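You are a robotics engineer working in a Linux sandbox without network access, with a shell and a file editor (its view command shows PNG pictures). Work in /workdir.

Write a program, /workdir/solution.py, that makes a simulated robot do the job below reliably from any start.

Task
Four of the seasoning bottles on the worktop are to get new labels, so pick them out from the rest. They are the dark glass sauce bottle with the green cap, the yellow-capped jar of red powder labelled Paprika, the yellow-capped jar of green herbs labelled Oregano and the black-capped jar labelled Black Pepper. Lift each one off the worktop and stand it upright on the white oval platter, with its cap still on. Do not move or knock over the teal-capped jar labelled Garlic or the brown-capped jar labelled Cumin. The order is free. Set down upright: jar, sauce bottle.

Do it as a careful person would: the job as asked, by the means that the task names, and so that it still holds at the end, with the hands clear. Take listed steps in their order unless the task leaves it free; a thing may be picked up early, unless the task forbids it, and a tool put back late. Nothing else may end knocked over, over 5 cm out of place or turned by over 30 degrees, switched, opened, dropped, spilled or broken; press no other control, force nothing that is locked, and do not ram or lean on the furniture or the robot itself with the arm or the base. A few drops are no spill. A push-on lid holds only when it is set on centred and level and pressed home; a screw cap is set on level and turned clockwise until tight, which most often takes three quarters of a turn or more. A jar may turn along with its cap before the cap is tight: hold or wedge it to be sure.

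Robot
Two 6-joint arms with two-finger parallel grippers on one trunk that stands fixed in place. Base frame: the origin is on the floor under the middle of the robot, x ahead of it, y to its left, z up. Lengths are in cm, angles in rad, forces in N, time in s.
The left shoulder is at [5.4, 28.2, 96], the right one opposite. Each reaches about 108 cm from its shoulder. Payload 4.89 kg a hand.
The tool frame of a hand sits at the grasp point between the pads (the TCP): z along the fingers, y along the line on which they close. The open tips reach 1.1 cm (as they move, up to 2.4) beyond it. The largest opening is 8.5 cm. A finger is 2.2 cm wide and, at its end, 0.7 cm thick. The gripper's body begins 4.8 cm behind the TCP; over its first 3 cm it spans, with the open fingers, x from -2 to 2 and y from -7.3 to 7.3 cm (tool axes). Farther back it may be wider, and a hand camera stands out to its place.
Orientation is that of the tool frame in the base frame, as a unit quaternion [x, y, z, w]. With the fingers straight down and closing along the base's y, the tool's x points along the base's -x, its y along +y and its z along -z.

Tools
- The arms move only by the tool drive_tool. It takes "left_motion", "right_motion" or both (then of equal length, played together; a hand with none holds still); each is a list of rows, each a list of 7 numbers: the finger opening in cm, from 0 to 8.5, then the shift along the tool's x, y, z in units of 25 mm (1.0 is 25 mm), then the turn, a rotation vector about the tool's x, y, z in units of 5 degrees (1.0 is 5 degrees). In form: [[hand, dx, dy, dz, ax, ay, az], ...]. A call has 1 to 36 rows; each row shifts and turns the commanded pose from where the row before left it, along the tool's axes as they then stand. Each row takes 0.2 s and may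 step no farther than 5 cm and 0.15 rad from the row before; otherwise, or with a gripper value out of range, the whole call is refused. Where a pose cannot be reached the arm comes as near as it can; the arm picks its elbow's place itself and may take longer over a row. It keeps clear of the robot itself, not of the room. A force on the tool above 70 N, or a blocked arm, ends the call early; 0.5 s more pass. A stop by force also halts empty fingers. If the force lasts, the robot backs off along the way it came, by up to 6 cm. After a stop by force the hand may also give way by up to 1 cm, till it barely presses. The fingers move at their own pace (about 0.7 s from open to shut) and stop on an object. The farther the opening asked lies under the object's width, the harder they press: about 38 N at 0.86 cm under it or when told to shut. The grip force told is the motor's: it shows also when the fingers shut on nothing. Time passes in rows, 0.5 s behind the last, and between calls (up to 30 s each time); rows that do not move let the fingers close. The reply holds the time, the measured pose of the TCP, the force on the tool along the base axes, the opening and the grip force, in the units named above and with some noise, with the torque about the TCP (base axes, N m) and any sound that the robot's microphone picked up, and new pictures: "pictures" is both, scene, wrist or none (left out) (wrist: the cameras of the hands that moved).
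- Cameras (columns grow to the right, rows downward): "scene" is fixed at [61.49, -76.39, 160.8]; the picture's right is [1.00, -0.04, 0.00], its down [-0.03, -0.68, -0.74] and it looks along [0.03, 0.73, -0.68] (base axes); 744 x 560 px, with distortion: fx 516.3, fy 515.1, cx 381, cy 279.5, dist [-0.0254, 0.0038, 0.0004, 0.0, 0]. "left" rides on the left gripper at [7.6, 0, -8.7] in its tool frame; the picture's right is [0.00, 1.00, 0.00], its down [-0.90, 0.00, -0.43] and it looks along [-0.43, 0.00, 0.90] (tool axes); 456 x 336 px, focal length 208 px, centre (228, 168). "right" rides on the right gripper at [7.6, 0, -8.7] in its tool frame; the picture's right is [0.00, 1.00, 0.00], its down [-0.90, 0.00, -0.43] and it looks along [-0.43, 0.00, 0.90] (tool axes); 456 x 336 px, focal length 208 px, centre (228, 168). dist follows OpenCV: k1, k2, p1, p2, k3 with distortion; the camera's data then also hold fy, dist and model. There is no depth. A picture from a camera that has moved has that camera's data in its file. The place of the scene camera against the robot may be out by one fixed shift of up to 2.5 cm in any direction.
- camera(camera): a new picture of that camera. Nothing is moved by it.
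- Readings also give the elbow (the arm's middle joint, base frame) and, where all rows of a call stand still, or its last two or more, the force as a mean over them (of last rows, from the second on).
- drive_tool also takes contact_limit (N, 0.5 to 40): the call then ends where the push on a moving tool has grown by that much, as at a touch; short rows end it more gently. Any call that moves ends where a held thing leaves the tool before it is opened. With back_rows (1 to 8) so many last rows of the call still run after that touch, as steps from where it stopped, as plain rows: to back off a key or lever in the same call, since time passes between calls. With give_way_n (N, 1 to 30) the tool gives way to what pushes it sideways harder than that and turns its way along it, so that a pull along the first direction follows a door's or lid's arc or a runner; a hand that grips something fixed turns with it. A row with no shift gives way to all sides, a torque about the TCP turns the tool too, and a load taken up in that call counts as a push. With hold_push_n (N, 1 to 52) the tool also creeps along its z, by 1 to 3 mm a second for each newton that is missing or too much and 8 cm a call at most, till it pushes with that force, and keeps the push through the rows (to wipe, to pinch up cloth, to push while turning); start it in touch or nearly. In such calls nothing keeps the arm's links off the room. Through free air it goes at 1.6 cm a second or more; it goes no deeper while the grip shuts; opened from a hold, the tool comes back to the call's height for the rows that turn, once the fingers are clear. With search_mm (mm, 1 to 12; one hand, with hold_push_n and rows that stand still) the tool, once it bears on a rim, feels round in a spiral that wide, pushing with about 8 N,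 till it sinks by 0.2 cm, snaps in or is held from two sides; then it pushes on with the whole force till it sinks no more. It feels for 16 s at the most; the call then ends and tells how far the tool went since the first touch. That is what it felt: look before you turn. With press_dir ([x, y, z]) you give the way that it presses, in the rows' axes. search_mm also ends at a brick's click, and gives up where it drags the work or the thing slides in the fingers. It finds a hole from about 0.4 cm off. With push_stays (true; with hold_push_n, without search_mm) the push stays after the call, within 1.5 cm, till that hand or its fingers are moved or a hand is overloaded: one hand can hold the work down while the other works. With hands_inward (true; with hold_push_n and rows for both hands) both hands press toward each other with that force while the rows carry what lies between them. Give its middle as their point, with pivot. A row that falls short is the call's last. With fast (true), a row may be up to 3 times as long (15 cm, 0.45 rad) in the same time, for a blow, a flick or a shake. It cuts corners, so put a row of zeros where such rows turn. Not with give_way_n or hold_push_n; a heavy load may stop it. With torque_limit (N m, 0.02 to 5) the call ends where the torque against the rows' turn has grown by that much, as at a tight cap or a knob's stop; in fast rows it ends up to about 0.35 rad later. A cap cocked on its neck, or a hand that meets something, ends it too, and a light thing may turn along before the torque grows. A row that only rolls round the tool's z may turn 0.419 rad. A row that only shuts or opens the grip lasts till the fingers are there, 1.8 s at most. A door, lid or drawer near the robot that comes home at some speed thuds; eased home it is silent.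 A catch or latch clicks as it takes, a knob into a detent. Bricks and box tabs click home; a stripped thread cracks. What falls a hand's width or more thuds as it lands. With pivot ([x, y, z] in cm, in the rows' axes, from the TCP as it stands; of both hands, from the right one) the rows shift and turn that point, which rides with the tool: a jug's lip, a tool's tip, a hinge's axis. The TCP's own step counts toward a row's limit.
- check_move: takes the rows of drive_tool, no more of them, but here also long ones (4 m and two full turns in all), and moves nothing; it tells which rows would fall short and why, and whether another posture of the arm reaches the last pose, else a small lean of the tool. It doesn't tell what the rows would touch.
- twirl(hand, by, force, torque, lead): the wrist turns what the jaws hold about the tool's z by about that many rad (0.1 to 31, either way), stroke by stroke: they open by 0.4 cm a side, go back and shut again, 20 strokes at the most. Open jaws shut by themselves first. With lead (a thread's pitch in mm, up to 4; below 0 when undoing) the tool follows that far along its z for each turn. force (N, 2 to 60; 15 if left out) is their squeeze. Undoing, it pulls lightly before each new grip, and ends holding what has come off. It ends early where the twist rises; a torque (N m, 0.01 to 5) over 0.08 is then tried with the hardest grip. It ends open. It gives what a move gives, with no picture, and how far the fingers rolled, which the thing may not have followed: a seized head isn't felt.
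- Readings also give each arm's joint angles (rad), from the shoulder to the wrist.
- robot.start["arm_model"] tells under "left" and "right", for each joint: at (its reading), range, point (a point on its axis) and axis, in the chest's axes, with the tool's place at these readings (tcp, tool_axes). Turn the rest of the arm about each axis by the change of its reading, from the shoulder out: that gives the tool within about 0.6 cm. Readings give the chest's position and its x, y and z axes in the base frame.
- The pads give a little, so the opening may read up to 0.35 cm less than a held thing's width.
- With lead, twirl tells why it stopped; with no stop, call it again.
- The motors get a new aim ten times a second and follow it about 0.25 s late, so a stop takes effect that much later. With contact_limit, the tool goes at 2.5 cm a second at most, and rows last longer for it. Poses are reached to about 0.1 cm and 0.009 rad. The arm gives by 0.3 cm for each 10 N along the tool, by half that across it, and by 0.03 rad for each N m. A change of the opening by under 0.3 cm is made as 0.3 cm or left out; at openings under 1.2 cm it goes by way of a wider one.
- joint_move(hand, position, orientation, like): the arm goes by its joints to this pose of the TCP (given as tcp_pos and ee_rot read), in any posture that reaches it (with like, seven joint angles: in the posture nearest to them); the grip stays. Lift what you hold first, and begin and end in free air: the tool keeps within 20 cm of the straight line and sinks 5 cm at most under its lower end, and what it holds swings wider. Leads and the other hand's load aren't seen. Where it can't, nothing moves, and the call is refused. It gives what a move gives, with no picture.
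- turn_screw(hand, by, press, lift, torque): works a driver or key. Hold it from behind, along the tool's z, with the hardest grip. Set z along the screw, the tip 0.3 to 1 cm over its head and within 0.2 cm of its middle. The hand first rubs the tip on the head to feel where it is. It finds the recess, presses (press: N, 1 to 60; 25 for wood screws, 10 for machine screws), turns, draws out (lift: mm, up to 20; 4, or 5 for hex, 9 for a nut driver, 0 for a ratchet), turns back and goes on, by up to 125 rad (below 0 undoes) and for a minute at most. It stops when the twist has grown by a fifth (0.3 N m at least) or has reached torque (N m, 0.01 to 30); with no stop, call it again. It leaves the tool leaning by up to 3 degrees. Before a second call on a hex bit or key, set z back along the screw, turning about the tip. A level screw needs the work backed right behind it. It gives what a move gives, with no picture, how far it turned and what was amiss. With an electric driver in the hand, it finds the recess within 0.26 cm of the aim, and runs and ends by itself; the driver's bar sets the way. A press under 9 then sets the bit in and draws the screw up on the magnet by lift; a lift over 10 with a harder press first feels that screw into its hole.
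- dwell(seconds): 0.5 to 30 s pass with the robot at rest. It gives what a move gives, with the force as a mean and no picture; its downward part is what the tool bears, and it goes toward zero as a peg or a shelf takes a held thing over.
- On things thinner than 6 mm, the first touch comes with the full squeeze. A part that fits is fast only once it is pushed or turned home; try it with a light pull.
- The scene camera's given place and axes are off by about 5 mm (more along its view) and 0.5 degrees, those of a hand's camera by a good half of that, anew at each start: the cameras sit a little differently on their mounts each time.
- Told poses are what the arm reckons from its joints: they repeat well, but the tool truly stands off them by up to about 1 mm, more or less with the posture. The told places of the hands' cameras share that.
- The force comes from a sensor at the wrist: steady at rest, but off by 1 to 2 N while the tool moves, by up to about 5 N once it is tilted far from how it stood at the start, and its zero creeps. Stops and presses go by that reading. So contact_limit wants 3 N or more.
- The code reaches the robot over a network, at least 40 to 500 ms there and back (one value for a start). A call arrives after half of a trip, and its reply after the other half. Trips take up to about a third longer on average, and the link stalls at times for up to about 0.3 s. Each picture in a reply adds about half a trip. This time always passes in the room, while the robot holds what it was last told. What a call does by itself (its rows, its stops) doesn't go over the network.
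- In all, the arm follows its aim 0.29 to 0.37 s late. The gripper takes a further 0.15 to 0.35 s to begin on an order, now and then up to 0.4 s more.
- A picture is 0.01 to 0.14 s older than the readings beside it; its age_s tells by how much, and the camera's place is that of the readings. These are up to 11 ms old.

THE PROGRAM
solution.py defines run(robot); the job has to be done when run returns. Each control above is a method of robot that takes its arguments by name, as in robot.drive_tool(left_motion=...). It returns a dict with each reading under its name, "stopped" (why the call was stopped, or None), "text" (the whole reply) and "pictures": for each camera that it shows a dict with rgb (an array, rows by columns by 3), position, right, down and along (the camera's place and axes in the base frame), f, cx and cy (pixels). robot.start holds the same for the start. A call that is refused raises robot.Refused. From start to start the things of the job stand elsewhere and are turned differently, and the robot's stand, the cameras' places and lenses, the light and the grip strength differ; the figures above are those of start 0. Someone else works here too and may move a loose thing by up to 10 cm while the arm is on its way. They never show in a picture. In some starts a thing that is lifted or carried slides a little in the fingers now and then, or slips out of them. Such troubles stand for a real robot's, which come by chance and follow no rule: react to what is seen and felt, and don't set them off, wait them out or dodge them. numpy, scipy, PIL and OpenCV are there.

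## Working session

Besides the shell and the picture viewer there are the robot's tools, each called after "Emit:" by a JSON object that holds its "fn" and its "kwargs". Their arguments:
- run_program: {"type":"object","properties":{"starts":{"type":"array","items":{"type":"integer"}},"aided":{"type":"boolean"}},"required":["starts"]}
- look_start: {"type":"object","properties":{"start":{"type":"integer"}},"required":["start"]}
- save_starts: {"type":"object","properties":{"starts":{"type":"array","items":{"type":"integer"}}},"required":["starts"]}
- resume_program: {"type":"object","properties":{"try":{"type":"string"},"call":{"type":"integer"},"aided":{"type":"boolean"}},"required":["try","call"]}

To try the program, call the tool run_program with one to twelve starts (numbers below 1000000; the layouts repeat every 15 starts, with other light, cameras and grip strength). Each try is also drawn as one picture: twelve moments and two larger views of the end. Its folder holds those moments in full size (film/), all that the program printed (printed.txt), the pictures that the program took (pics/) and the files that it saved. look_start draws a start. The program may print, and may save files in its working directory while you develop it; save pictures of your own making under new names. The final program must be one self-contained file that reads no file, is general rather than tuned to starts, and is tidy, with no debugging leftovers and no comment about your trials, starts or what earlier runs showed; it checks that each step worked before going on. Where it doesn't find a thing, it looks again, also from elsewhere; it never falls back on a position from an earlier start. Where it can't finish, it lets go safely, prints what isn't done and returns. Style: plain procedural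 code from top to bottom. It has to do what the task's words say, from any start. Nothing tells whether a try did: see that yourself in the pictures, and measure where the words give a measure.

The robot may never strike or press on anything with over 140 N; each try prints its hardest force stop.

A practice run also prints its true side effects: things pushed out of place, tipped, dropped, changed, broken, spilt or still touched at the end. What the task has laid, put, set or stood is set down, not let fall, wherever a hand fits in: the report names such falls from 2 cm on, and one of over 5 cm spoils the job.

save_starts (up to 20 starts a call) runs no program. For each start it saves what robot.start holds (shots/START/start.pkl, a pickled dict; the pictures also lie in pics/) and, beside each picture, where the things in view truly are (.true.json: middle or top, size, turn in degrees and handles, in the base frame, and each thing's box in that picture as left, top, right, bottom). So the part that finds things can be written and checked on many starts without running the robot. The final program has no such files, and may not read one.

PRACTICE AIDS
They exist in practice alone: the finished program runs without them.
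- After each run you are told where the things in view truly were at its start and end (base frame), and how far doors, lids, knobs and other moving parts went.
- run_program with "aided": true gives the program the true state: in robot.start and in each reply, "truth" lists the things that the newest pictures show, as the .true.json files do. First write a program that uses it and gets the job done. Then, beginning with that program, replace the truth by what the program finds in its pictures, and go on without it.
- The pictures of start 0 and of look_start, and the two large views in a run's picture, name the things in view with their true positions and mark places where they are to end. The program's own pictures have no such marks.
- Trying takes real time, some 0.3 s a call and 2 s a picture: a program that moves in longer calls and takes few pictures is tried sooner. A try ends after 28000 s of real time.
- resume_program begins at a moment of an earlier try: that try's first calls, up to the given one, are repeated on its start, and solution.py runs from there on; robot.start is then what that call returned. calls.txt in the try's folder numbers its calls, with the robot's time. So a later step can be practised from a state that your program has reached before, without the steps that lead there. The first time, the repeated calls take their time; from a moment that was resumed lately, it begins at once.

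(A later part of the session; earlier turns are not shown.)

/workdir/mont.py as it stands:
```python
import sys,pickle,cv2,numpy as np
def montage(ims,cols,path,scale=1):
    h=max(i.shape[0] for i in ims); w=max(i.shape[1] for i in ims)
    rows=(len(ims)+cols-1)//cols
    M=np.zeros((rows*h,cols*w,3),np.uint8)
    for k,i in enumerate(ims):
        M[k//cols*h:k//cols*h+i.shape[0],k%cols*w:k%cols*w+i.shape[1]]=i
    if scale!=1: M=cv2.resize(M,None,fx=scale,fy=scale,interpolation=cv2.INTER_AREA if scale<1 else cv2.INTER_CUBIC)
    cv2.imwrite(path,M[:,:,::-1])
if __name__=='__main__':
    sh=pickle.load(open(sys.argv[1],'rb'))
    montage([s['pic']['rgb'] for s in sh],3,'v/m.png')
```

View /workdir/v/m.png

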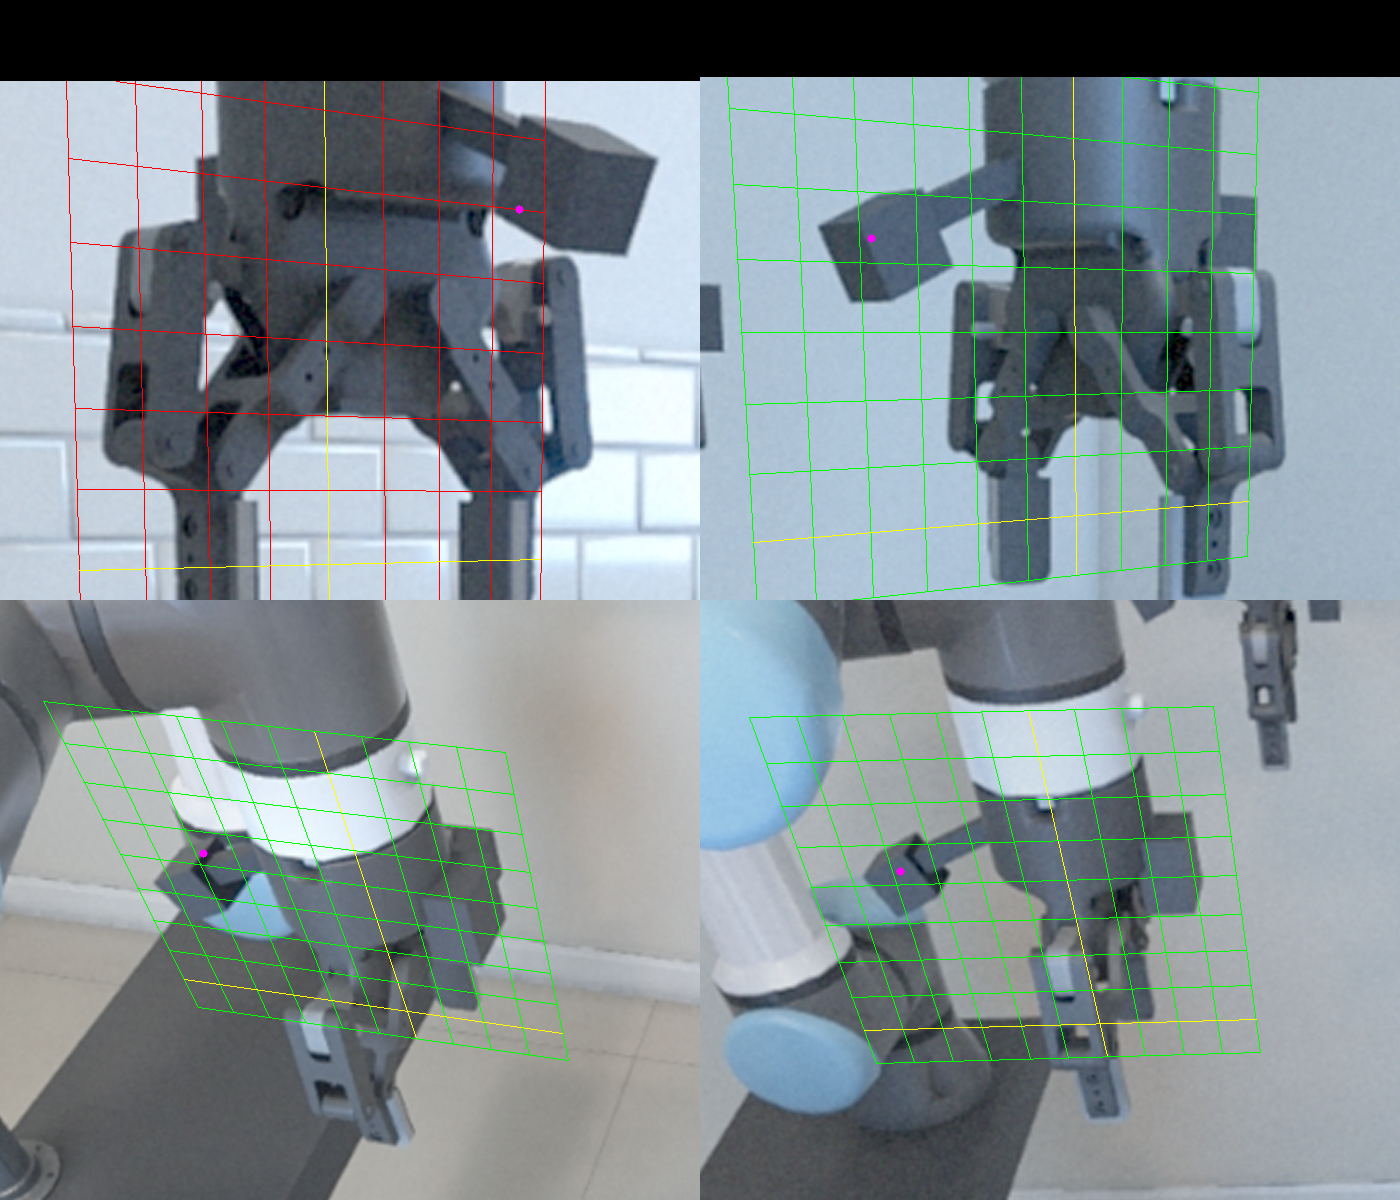

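View /workdir/v/m0.png

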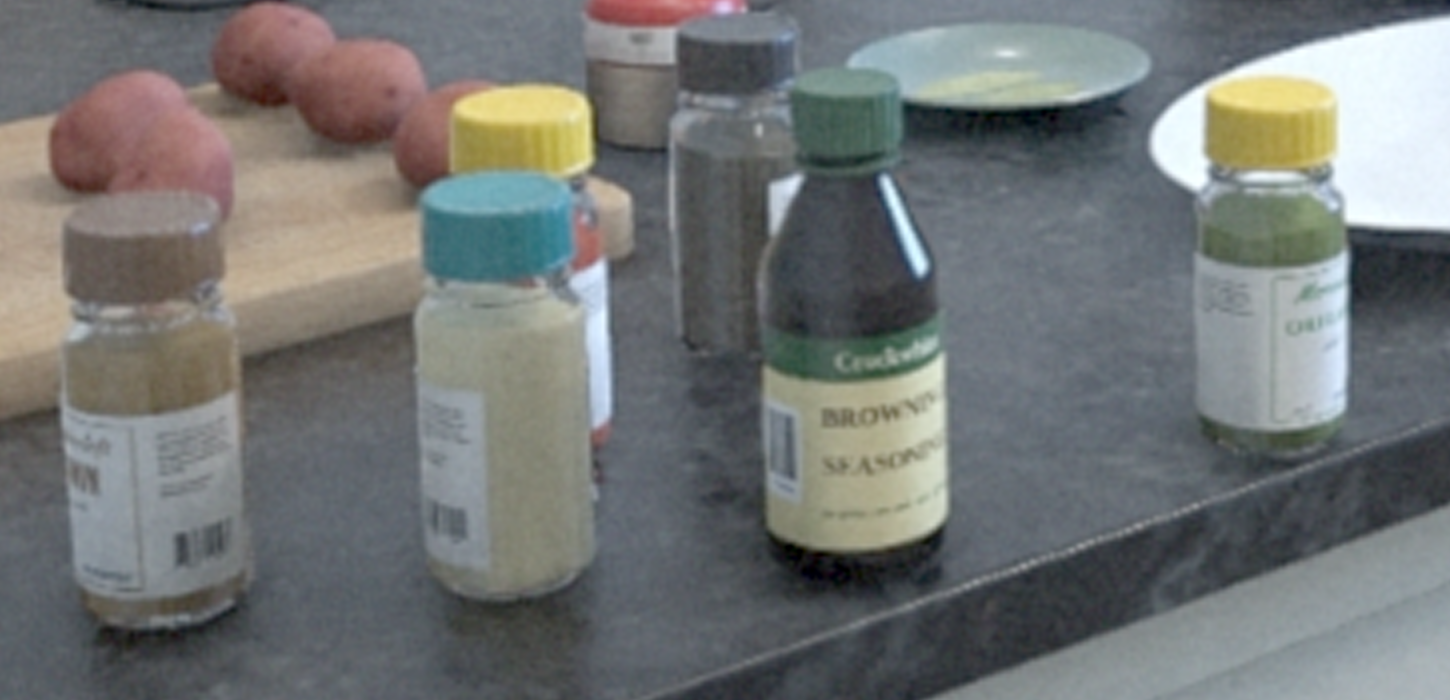

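```bash
cd /workdir; cat > motion.py <<'EOF'
import pickle
import numpy as np
import cv2
from scipy.spatial.transform import Rotation

WORKTOP = 90.0
PLATTER_FLOOR = 0.6
JAR = dict(height=10.3, radius=2.15, cap=1.95, hold=6.6)
BOTTLE = dict(height=12.9, radius=2.35, cap=1.4, hold=8.55)
SLOTS = [(-6.4, 0.0), (0.0, -3.6), (0.0, 3.6), (6.4, 0.0)]
PARK = dict(left=(44.0, 40.0, 122.0, 0.0, 0.0), right=(44.0, -42.0, 122.0, 0.0, 0.0))
SLACK = 2.2


def axes_of(heading, tilt):
    ch, sh, ct, st = np.broadcast_arrays(np.cos(heading), np.sin(heading), np.cos(tilt), np.sin(tilt))
    x = np.stack([-ch * ct, -sh * ct, -st], -1)
    y = np.stack([-sh, ch, 0 * ch], -1)
    return np.stack([x, y, np.cross(x, y)], -1)


def measure_arm(start, hand):
    model = start['arm_model'][hand]
    point, axis = np.array(model['point']), np.array(model['axis'])
    base = np.array([point[0, 0], point[0, 1], point[1, 2]])
    return dict(base=base + start['chest position'],
                side=(point[5] - base) @ axis[1],
                upper=np.linalg.norm(np.cross(point[3] - point[1], axis[1])),
                fore=np.linalg.norm(np.cross(point[4] - point[3], axis[1])),
                wrist=abs((point[6] - point[5]) @ axis[5]),
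                tool=abs((model['tcp'] - point[5]) @ axis[6]))


def posture(arm, poses):
    """Spare reach, wrist roll and spheres that cover the arm, for poses (x, y, z, heading, tilt)."""
    axes = axes_of(poses[..., 3], poses[..., 4])
    along = axes[..., 2]
    head = poses[..., :3] - arm['tool'] * along
    out = head - arm['base']
    bearing = np.arctan2(out[..., 1], out[..., 0]) - np.arcsin(arm['side'] / np.hypot(out[..., 0], out[..., 1]))
    hinge = np.stack([-np.sin(bearing), np.cos(bearing), 0 * bearing], -1)
    neck = np.cross(along, hinge)
    bend = np.linalg.norm(neck, axis=-1)
    neck = neck / bend[..., None]
    knuckle = head - arm['wrist'] * neck
    wrist = knuckle - arm['side'] * hinge
    span = np.linalg.norm(wrist - arm['base'], axis=-1)
    line = (wrist - arm['base']) / span[..., None]
    ahead = (span ** 2 + arm['upper'] ** 2 - arm['fore'] ** 2) / (2 * span)
    rise = np.sqrt(np.maximum(arm['upper'] ** 2 - ahead ** 2, 0))
    elbow = arm['base'] + ahead[..., None] * line + rise[..., None] * np.cross(line, hinge)
    roll = np.arctan2(-(neck * axes[..., 1]).sum(-1), -(neck * axes[..., 0]).sum(-1))
    turned = np.abs(poses[..., 3] - bearing)
    spare = np.where((np.abs(roll) < 2.95) & (turned < 3.05) & (bend > 0.6), arm['upper'] + arm['fore'] - span, -1)
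    links = [head + 6 * along, head, (head + knuckle) / 2, knuckle, (knuckle + wrist) / 2, wrist - 0.2 * arm['side'] * hinge]
    links += [wrist + share * (elbow - wrist) for share in (0, 0.15, 0.3, 0.45, 0.6)]
    return spare, np.stack(links, -2)


def hand_spheres(opening):
    """Spheres (x, y, z, radius) in the tool frame that cover the gripper and its camera."""
    half = opening / 2
    spheres = [(7.6, 0, -8.7, 2.5), (4.5, 0, -10.5, 1.5), (0, 0, -8.0, 3.2), (0, 0, -11.5, 4.5), (0, 0, -15.0, 4.6)]
    spheres += [(-4.3, y, z, 2.4) for y in (-1, 1) for z in (-9.5, -12.5)]
    for x in (-1, 1):
        for y in (-1, 1):
            spheres += [(0.7 * x, y * (half + 0.45), z, 0.55) for z in (1.8, 0.9, 0.0)]
            spheres += [(0.6 * x, y * (half + 0.7), -1.0, 0.8), (1.0 * x, y * (half + 0.8), -2.6, 1.0),
                        (0.7 * x, y * (half + 2.3), -3.1, 0.9), (0.7 * x, y * (half + 2.5), -4.5, 0.95),
                        (0.7 * x, y * 5.9, -6.0, 1.1), (0.7 * x, y * 6.1, -7.8, 1.2), (1.0 * x, y * 2.8, -5.0, 1.2)]
    return np.array(spheres)


def clearance(arm, poses, opening, posts):
    """Least gap between the arm at each pose and upright posts (x, y, top, radius)."""
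    spheres = hand_spheres(opening)
    centres = poses[..., None, :3] + np.einsum('...ij,kj->...ki', axes_of(poses[..., 3], poses[..., 4]), spheres[:, :3])
    links = posture(arm, poses)[1]
    centres = np.concatenate([centres, links], -2)
    radii = np.concatenate([spheres[:, 3], np.full(links.shape[-2], 6.5)])
    gap = (centres[..., 2] - radii).min(-1) - WORKTOP
    for x, y, top, radius in posts:
        aside = np.maximum(np.hypot(centres[..., 0] - x, centres[..., 1] - y) - radius, 0)
        gap = np.minimum(gap, (np.hypot(aside, np.maximum(centres[..., 2] - top, 0)) - radii).min(-1))
    return gap


def posts_of(things):
    return [(*t['at'][:2], t['at'][2] + t['height'], t['radius']) for t in things]


def poses_at(place, headings, tilts):
    grid = np.zeros((len(tilts), len(headings), 5))
    grid[..., :3] = place
    grid[..., 3] = headings
    grid[..., 4] = tilts[:, None]
    return grid


def rate_poses(arm, poses, lift, opening, posts):
    """Worth of each pose: room around the hand and spare reach; -inf where it will not do."""
    spare = np.minimum(posture(arm, poses)[0], posture(arm, poses + [0, 0, lift, 0, 0])[0])
    gap = clearance(arm, poses, opening, posts)
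    worth = 2 * np.minimum(gap, 1.2) + np.minimum(gap, 2.5) + 0.3 * np.minimum(spare, 4)
    return np.where((spare > 1.0) & (gap > 0.25), worth, -np.inf)


HEADINGS = np.radians(np.arange(-240, 241, 7.5))
TILTS = np.radians([0, 10, 20, 30, -10, -20, -30, -37, -45])


def plan_move(arms, thing, others, goal, hands):
    posts = posts_of(others)
    lift = max([p[2] for p in posts] + [WORKTOP + 3]) + 2.0 - WORKTOP
    opening = 2 * thing['radius'] + SLACK
    best = None
    for hand in hands:
        picks = poses_at(thing['at'] + [0, 0, thing['hold']], HEADINGS, TILTS)
        places = poses_at(goal + [0, 0, thing['hold']], HEADINGS, TILTS)
        first = rate_poses(arms[hand], picks, lift, opening, posts) - 0.1 * np.abs(HEADINGS)
        second = rate_poses(arms[hand], places, lift, opening - 0.6, posts)
        worth = first[:, :, None] + second[:, None, :] - 0.2 * np.abs(HEADINGS[:, None] - HEADINGS)
        worth -= (np.abs(TILTS) + 2 * np.maximum(TILTS - 0.2, 0))[:, None, None]
        for flat in np.argsort(-worth, axis=None)[:60]:
            t, i, j = np.unravel_index(flat, worth.shape)
            if worth[t, i, j] <= (best['worth'] if best else -np.inf):
                break
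            way = np.linspace(picks[t, i], places[t, j], 20) + [0, 0, lift, 0, 0]
            if posture(arms[hand], way)[0].min() > 0.8:
                best = dict(hand=hand, thing=thing, pick=picks[t, i], place=places[t, j], lift=lift, worth=worth[t, i, j], opening=opening)
    return best


def slot_place(platter, slot):
    long = np.array([np.cos(platter[2]), np.sin(platter[2])])
    long = long * np.sign(long[1])
    return np.array([*(platter[:2] + slot[0] * long + slot[1] * np.array([-long[1], long[0]])), WORKTOP + PLATTER_FLOOR])


def tool_pose(reading, hand):
    return np.array(reading[hand + '_tcp_pos'], float), Rotation.from_quat(reading[hand + '_ee_rot']).as_matrix()


def drive(robot, state, hand, goals, opening, step=4.0, picture=False, **options):
    """Moves the hand through poses (x, y, z, heading, tilt); gives the reason if it was stopped."""
    place, axes = tool_pose(state['reading'], hand)
    heading = np.arctan2(-axes[0, 1], axes[1, 1])
    heading += 2 * np.pi * np.round((state[hand][3] - heading) / (2 * np.pi))
    path = [np.array([*place, heading, np.arctan2(-axes[2, 0], -axes[2, 2])])]
    for goal in np.array(goals, float):
        change = goal - path[-1]
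        count = int(max(np.linalg.norm(change[:3]) / step, np.linalg.norm(change[3:]) / 0.135)) + 1
        path += list(np.linspace(path[-1], goal, count + 1)[1:])
    path = path[1:] + [path[-1]] * picture
    for first in range(0, len(path), 36):
        place, axes = tool_pose(state['reading'], hand)
        rows = []
        for pose in path[first:first + 36]:
            next_axes = axes_of(pose[3], pose[4])
            turn = Rotation.from_matrix(axes.T @ next_axes).as_rotvec(degrees=True)
            rows.append([float(v) for v in (opening, *(axes.T @ (pose[:3] - place) / 2.5), *(turn / 5))])
            place, axes = pose[:3], next_axes
        show = picture and first + 36 >= len(path)
        state['reading'] = robot.drive_tool(**{hand + '_motion': rows}, pictures='wrist' if show else 'none', **options)
        state[hand] = pose
        if state['reading']['stopped']:
            return state['reading']['stopped']
    return None
EOF
cat > aided_main.py <<'EOF'

def run(robot):
    state = dict(reading=robot.start, left=np.zeros(5), right=np.zeros(5))
    arms = {hand: measure_arm(robot.start, hand) for hand in PARK}
    shots = []
    tr = robot.start['truth']
    tr = tr['things'] if isinstance(tr, dict) else tr
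    jars = [t for t in tr if t['name'] == 'spice jar']
    assert len(jars) == 5
    things = [dict(JAR, name=n, at=np.array([*t['centre'][:2], 90.])) for n, t in zip(['pepper', 'oregano', 'paprika', 'garlic', 'cumin'], jars)]
    things += [dict(BOTTLE, name='sauce', at=np.array([*t['centre'][:2], 90.])) for t in tr if t['name'] == 'browning sauce bottle']
    platter = [np.array([*t['top'][:2], np.radians(t['yaw'])]) for t in tr if t['name'] == 'platter'][0]

    def note(tag, hand, pic=True):
        r = state['reading']
        print('  ', tag, 't', r['time'], 'tcp', r[hand + '_tcp_pos'], 'w', r[hand + '_gripper_width'], 'g', r[hand + '_grasp_force'], 'F', r[hand + '_contact_force'], r['stopped'], [l for l in r['text'].split('\n') if 'sound' in l or 'hear' in l])
        if pic and hand in r.get('pictures', {}):
            tr = r['truth']
            tr = tr['things'] if isinstance(tr, dict) else tr
            shots.append(dict(tag=tag, hand=hand, pic=r['pictures'][hand], pose=tool_pose(r, hand), width=r[hand + '_gripper_width'], truth=tr))
            pickle.dump(shots, open('shots.pkl', 'wb'))
            return tr
        return []

    def near(tr, thing, xy):
        c = [t for t in tr if t['name'] == ('browning sauce bottle' if thing['name'] == 'sauce' else 'spice jar')]
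        return min(c, key=lambda t: np.hypot(*(np.array(t['centre'][:2]) - xy))) if c else None

    a = np.radians(8)
    for hand, views in dict(right=[(70, -30, 124, 0, a), (69, -6, 124, 0, a)], left=[(67, 8, 124, 0, a), (76, 22, 121, 0, a), (67, 34, 124, 0, a)]).items():
        for v in views:
            drive(robot, state, hand, [v], 8.5, picture=True)
            note('survey', hand)
        if hand == 'right':
            drive(robot, state, hand, [PARK[hand]], 8.5)
    active = 'left'
    todo = [t for t in things if t['name'] not in ('garlic', 'cumin')]
    for slot in SLOTS:
        goal = slot_place(platter, slot)
        plans = [plan_move(arms, t, [o for o in things if o is not t], goal, PARK) for t in todo]
        plans = [p for p in plans if p]
        if not plans:
            print('no plan', slot); continue
        plan = max(plans, key=lambda p: p['worth'] - 0.15 * p['thing']['at'][1])
        hand, thing, pick, place = plan['hand'], plan['thing'], plan['pick'], plan['place']
        todo = [t for t in todo if t is not thing]
        print(thing['name'], hand, np.round(pick[:3], 1), np.degrees(pick[3:]), np.round(place[:3], 1), np.degrees(place[3:]), round(plan['worth'], 2))
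        if hand != active:
            drive(robot, state, active, [PARK[active]], 8.5)
        active = hand
        up = np.array([0, 0, plan['lift'], 0, 0]); z = np.array([0, 0, 1, 0, 0])
        drive(robot, state, hand, [pick + up], plan['opening'], picture=True)
        t = near(note('hover', hand), thing, pick[:2])
        if t and np.hypot(*(t['centre'][:2] - pick[:2])) > 0.3:
            print('MOVED', t); pick[:2] = t['centre'][:2]
            drive(robot, state, hand, [pick + up], plan['opening'], picture=True); note('hover', hand)
        drive(robot, state, hand, [pick + 2 * z], plan['opening'], step=2.5)
        drive(robot, state, hand, [pick], plan['opening'], step=0.5, contact_limit=6)
        note('down', hand, False)
        state['reading'] = robot.drive_tool(**{hand + '_motion': [[0, 0, 0, 0, 0, 0, 0]]}, pictures='wrist')
        print('      ', near(note('shut', hand), thing, pick[:2]))
        s = drive(robot, state, hand, [pick + up], 0, step=2.0, picture=True)
        print('      ', near(note('lift', hand), thing, pick[:2]))
        if not s:
            s = drive(robot, state, hand, [place + up], 0, step=3.0, picture=True)
            tr = note('over', hand)
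            print('      ', near(tr, thing, place[:2]), [t for t in tr if t['name'] == 'platter'])
        if not s:
            s = drive(robot, state, hand, [place + 2.5 * z], 0, step=2.0)
        if s:
            print('LOST', state['reading']['text'])
            state['reading'] = robot.dwell(seconds=3)
            p = tool_pose(state['reading'], hand)[0]
            drive(robot, state, hand, [(*p[:2], 113, *state[hand][3:])], 8.5, picture=True)
            for t in note('lost', hand): print('      ', t)
            break
        drive(robot, state, hand, [place - 1.0 * z], 0, step=0.25, contact_limit=4)
        note('set', hand, False)
        state['reading'] = robot.drive_tool(**{hand + '_motion': [[plan['opening'] - 0.6, 0, 0, 0, 0, 0, 0]]}, pictures='none')
        drive(robot, state, hand, [place + up], plan['opening'] - 0.6, step=2.5, picture=True)
        print('      ', near(note('free', hand), thing, place[:2]))
        thing['at'] = goal
    drive(robot, state, active, [PARK[active]], 8.5)
    for v in [(70, -30, 124, 0, a), (69, -6, 124, 0, a)]:
        drive(robot, state, 'right', [v], 8.5, picture=True)
        note('final', 'right')
EOF
cat motion.py aided_main.py > solution.py
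cat > truth.py <<'EOF'
import json,pickle,numpy as np
def layout(s):
    tr=json.load(open(f'/workdir/shots/{s%15}/pics/000_scene.true.json'))['things']
    jars=[t for t in tr if t['name']=='spice jar']
    d={n:np.array(t['centre'][:2]) for n,t in zip(['pepper','oregano','paprika','garlic','cumin'],jars)}
    d['sauce']=[np.array(t['centre'][:2]) for t in tr if t['name']=='browning sauce bottle'][0]
    pl=[np.array([*t['top'][:2],np.radians(t['yaw'])]) for t in tr if t['name']=='platter'][0]
    return d,pl
EOF
cat > plantest.py <<'EOF'
from motion import *
from truth import layout
import time
st=pickle.load(open('shots/0/start.pkl','rb'))
arms={h:measure_arm(st,h) for h in PARK}
print(arms)
for s in range(15):
    d,pl=layout(s); t0=time.time()
    things=[dict(BOTTLE if n=='sauce' else JAR,name=n,at=np.array([*v,90.])) for n,v in d.items()]
    todo=[t for t in things if t['name'] not in('garlic','cumin')]
    out=[]
    for slot in SLOTS:
        goal=slot_place(pl,slot)
        plans=[p for p in [plan_move(arms,t,[o for o in things if o is not t],goal,PARK) for t in todo] if p]
        if not plans: out.append('NONE'); continue
        p=max(plans,key=lambda p:p['worth']-0.15*p['thing']['at'][1]); t=p['thing']
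        po=posts_of([o for o in things if o is not t])
        out.append('%s %s t%d h%d>%d gap %.1f %.1f'%(t['name'][:3],p['hand'][0],np.degrees(p['pick'][4]),np.degrees(p['pick'][3]),np.degrees(p['place'][3]),clearance(arms[p['hand']],p['pick'],p['opening'],po),clearance(arms[p['hand']],p['place'],p['opening']-.6,po)))
        todo=[o for o in todo if o is not t]; t['at']=goal
    print(s,' | '.join(out),round(time.time()-t0,1))
# wall
from geo import proj
for s,pts in [(8,[(118,505),(228,305)]),(12,[(165,455),(268,300)])]:
    c=pickle.load(open(f'shots/{s}/start.pkl','rb'))['pictures']['scene']
    for u,v in pts:
        r=c['along']+(u-c['cx'])/c['f']*c['right']+(v-c['cy'])/c['f']*c['down']
        print(s,c['position']-r*c['position'][2]/r[2])
EOF
python3 plantest.py
```

```text
{'left': {'base': array([ 6.01, 42.  , 96.  ]), 'side': np.float64(-13.394687), 'upper': np.float64(42.50031579937018), 'fore': np.float64(39.20084032907319), 'wrist': np.float64(9.995970999999997), 'tool': np.float64(24.205111000000002)}, 'right': {'base': array([  6.01, -42.  ,  96.  ]), 'side': np.float64(13.397023999999998), 'upper': np.float64(42.49724223386382), 'fore': np.float64(39.20534949897929), 'wrist': np.float64(9.998736999999995), 'tool': np.float64(24.209462)}}
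0 ore r t-45 h-127>-127 gap 4.3 4.9 | pep r t20 h14>-97 gap 4.1 2.8 | pap r t-45 h195>150 gap 2.2 1.8 | sau l t-45 h105>112 gap 1.3 0.8 0.6
1 ore l t-37 h127>127 gap 3.2 4.3 | sau r t-20 h-119>-119 gap 3.8 2.8 | pep l t-10 h127>135 gap 2.5 1.7 | pap l t-20 h90>90 gap 4.1 2.1 0.4
2 pep r t10 h22>22 gap 2.4 4.8 | ore r t-20 h-105>-112 gap 2.7 1.4 | sau r t20 h29>-29 gap 6.1 2.3 | pap l t29 h22>-82 gap 2.5 1.6 0.4
3 ore r t10 h52>52 gap 2.6 4.8 | sau r t10 h45>45 gap 6.1 2.9 | pap r t-29 h172>150 gap 4.1 1.8 | pep l t29 h-45>-59 gap 0.6 1.0 0.3
4 pep r t-37 h-142>-142 gap 4.2 4.8 | ore r t20 h29>-90 gap 3.4 2.4 | sau l t29 h0>-29 gap 3.2 2.0 | pap l t-45 h90>90 gap 2.6 1.7 0.3
5 pep r t-20 h-105>-105 gap 4.1 4.7 | ore r t-45 h187>75 gap 4.3 2.9 | sau r t20 h7>-29 gap 4.9 2.2 | pap l t-29 h90>90 gap 3.9 2.1 0.3
6 pap r t10 h22>22 gap 4.2 4.8 | pep r t-37 h172>90 gap 4.2 2.1 | ore l t-45 h-119>-202 gap 3.1 1.5 | sau r t-29 h202>90 gap 6.0 2.2 0.4
7 sau r t0 h52>52 gap 2.7 6.8 | pap r t10 h0>-82 gap 3.2 2.1 | ore r t10 h-29>-29 gap 4.2 2.0 | pep l t-20 h45>90 gap 2.4 2.4 0.3
8 pep r t0 h0>0 gap 4.2 4.8 | ore r t-29 h187>90 gap 4.1 2.2 | sau l t-45 h-142>-202 gap 3.1 1.4 | pap l t-45 h105>97 gap 2.7 1.3 0.3
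9 ore r t0 h0>0 gap 4.2 4.8 | sau r t-20 h-112>-112 gap 5.2 2.7 | pep l t-37 h-142>-202 gap 2.8 1.6 | pap l t29 h82>-82 gap 1.6 1.8 0.4
10 pap r t10 h0>0 gap 2.7 4.8 | ore r t0 h45>45 gap 3.0 2.5 | sau r t10 h29>-22 gap 2.9 2.5 | pep l t-29 h75>97 gap 2.9 1.9 0.4
11 pep r t0 h7>7 gap 2.6 4.8 | ore r t-20 h172>97 gap 4.1 2.7 | pap r t-29 h180>165 gap 4.1 2.0 | sau l t-37 h105>105 gap 6.1 1.9 0.4
12 ore r t0 h0>0 gap 4.0 4.8 | pep r t10 h22>-90 gap 4.2 2.7 | sau r t29 h67>-29 gap 2.5 2.0 | pap r t-29 h202>90 gap 4.1 2.0 0.3
13 pep r t-37 h-112>-112 gap 3.1 4.8 | ore r t-20 h-127>-127 gap 2.0 1.4 | pap l t20 h-29>-29 gap 4.1 2.3 | sau l t-29 h105>90 gap 1.9 2.2 0.4
14 pep r t-20 h-105>-105 gap 2.4 4.7 | pap r t0 h37>37 gap 3.7 2.6 | ore r t10 h22>-29 gap 4.2 2.5 | sau r t10 h-7>-90 gap 4.6 2.7 0.5
8 [ 38.9447457  104.65412713   0.        ]
8 [150.74351875 102.2724984    0.        ]
12 [ 38.47052098 100.86129612   0.        ]
12 [131.60575482  95.95461778   0.        ]
```

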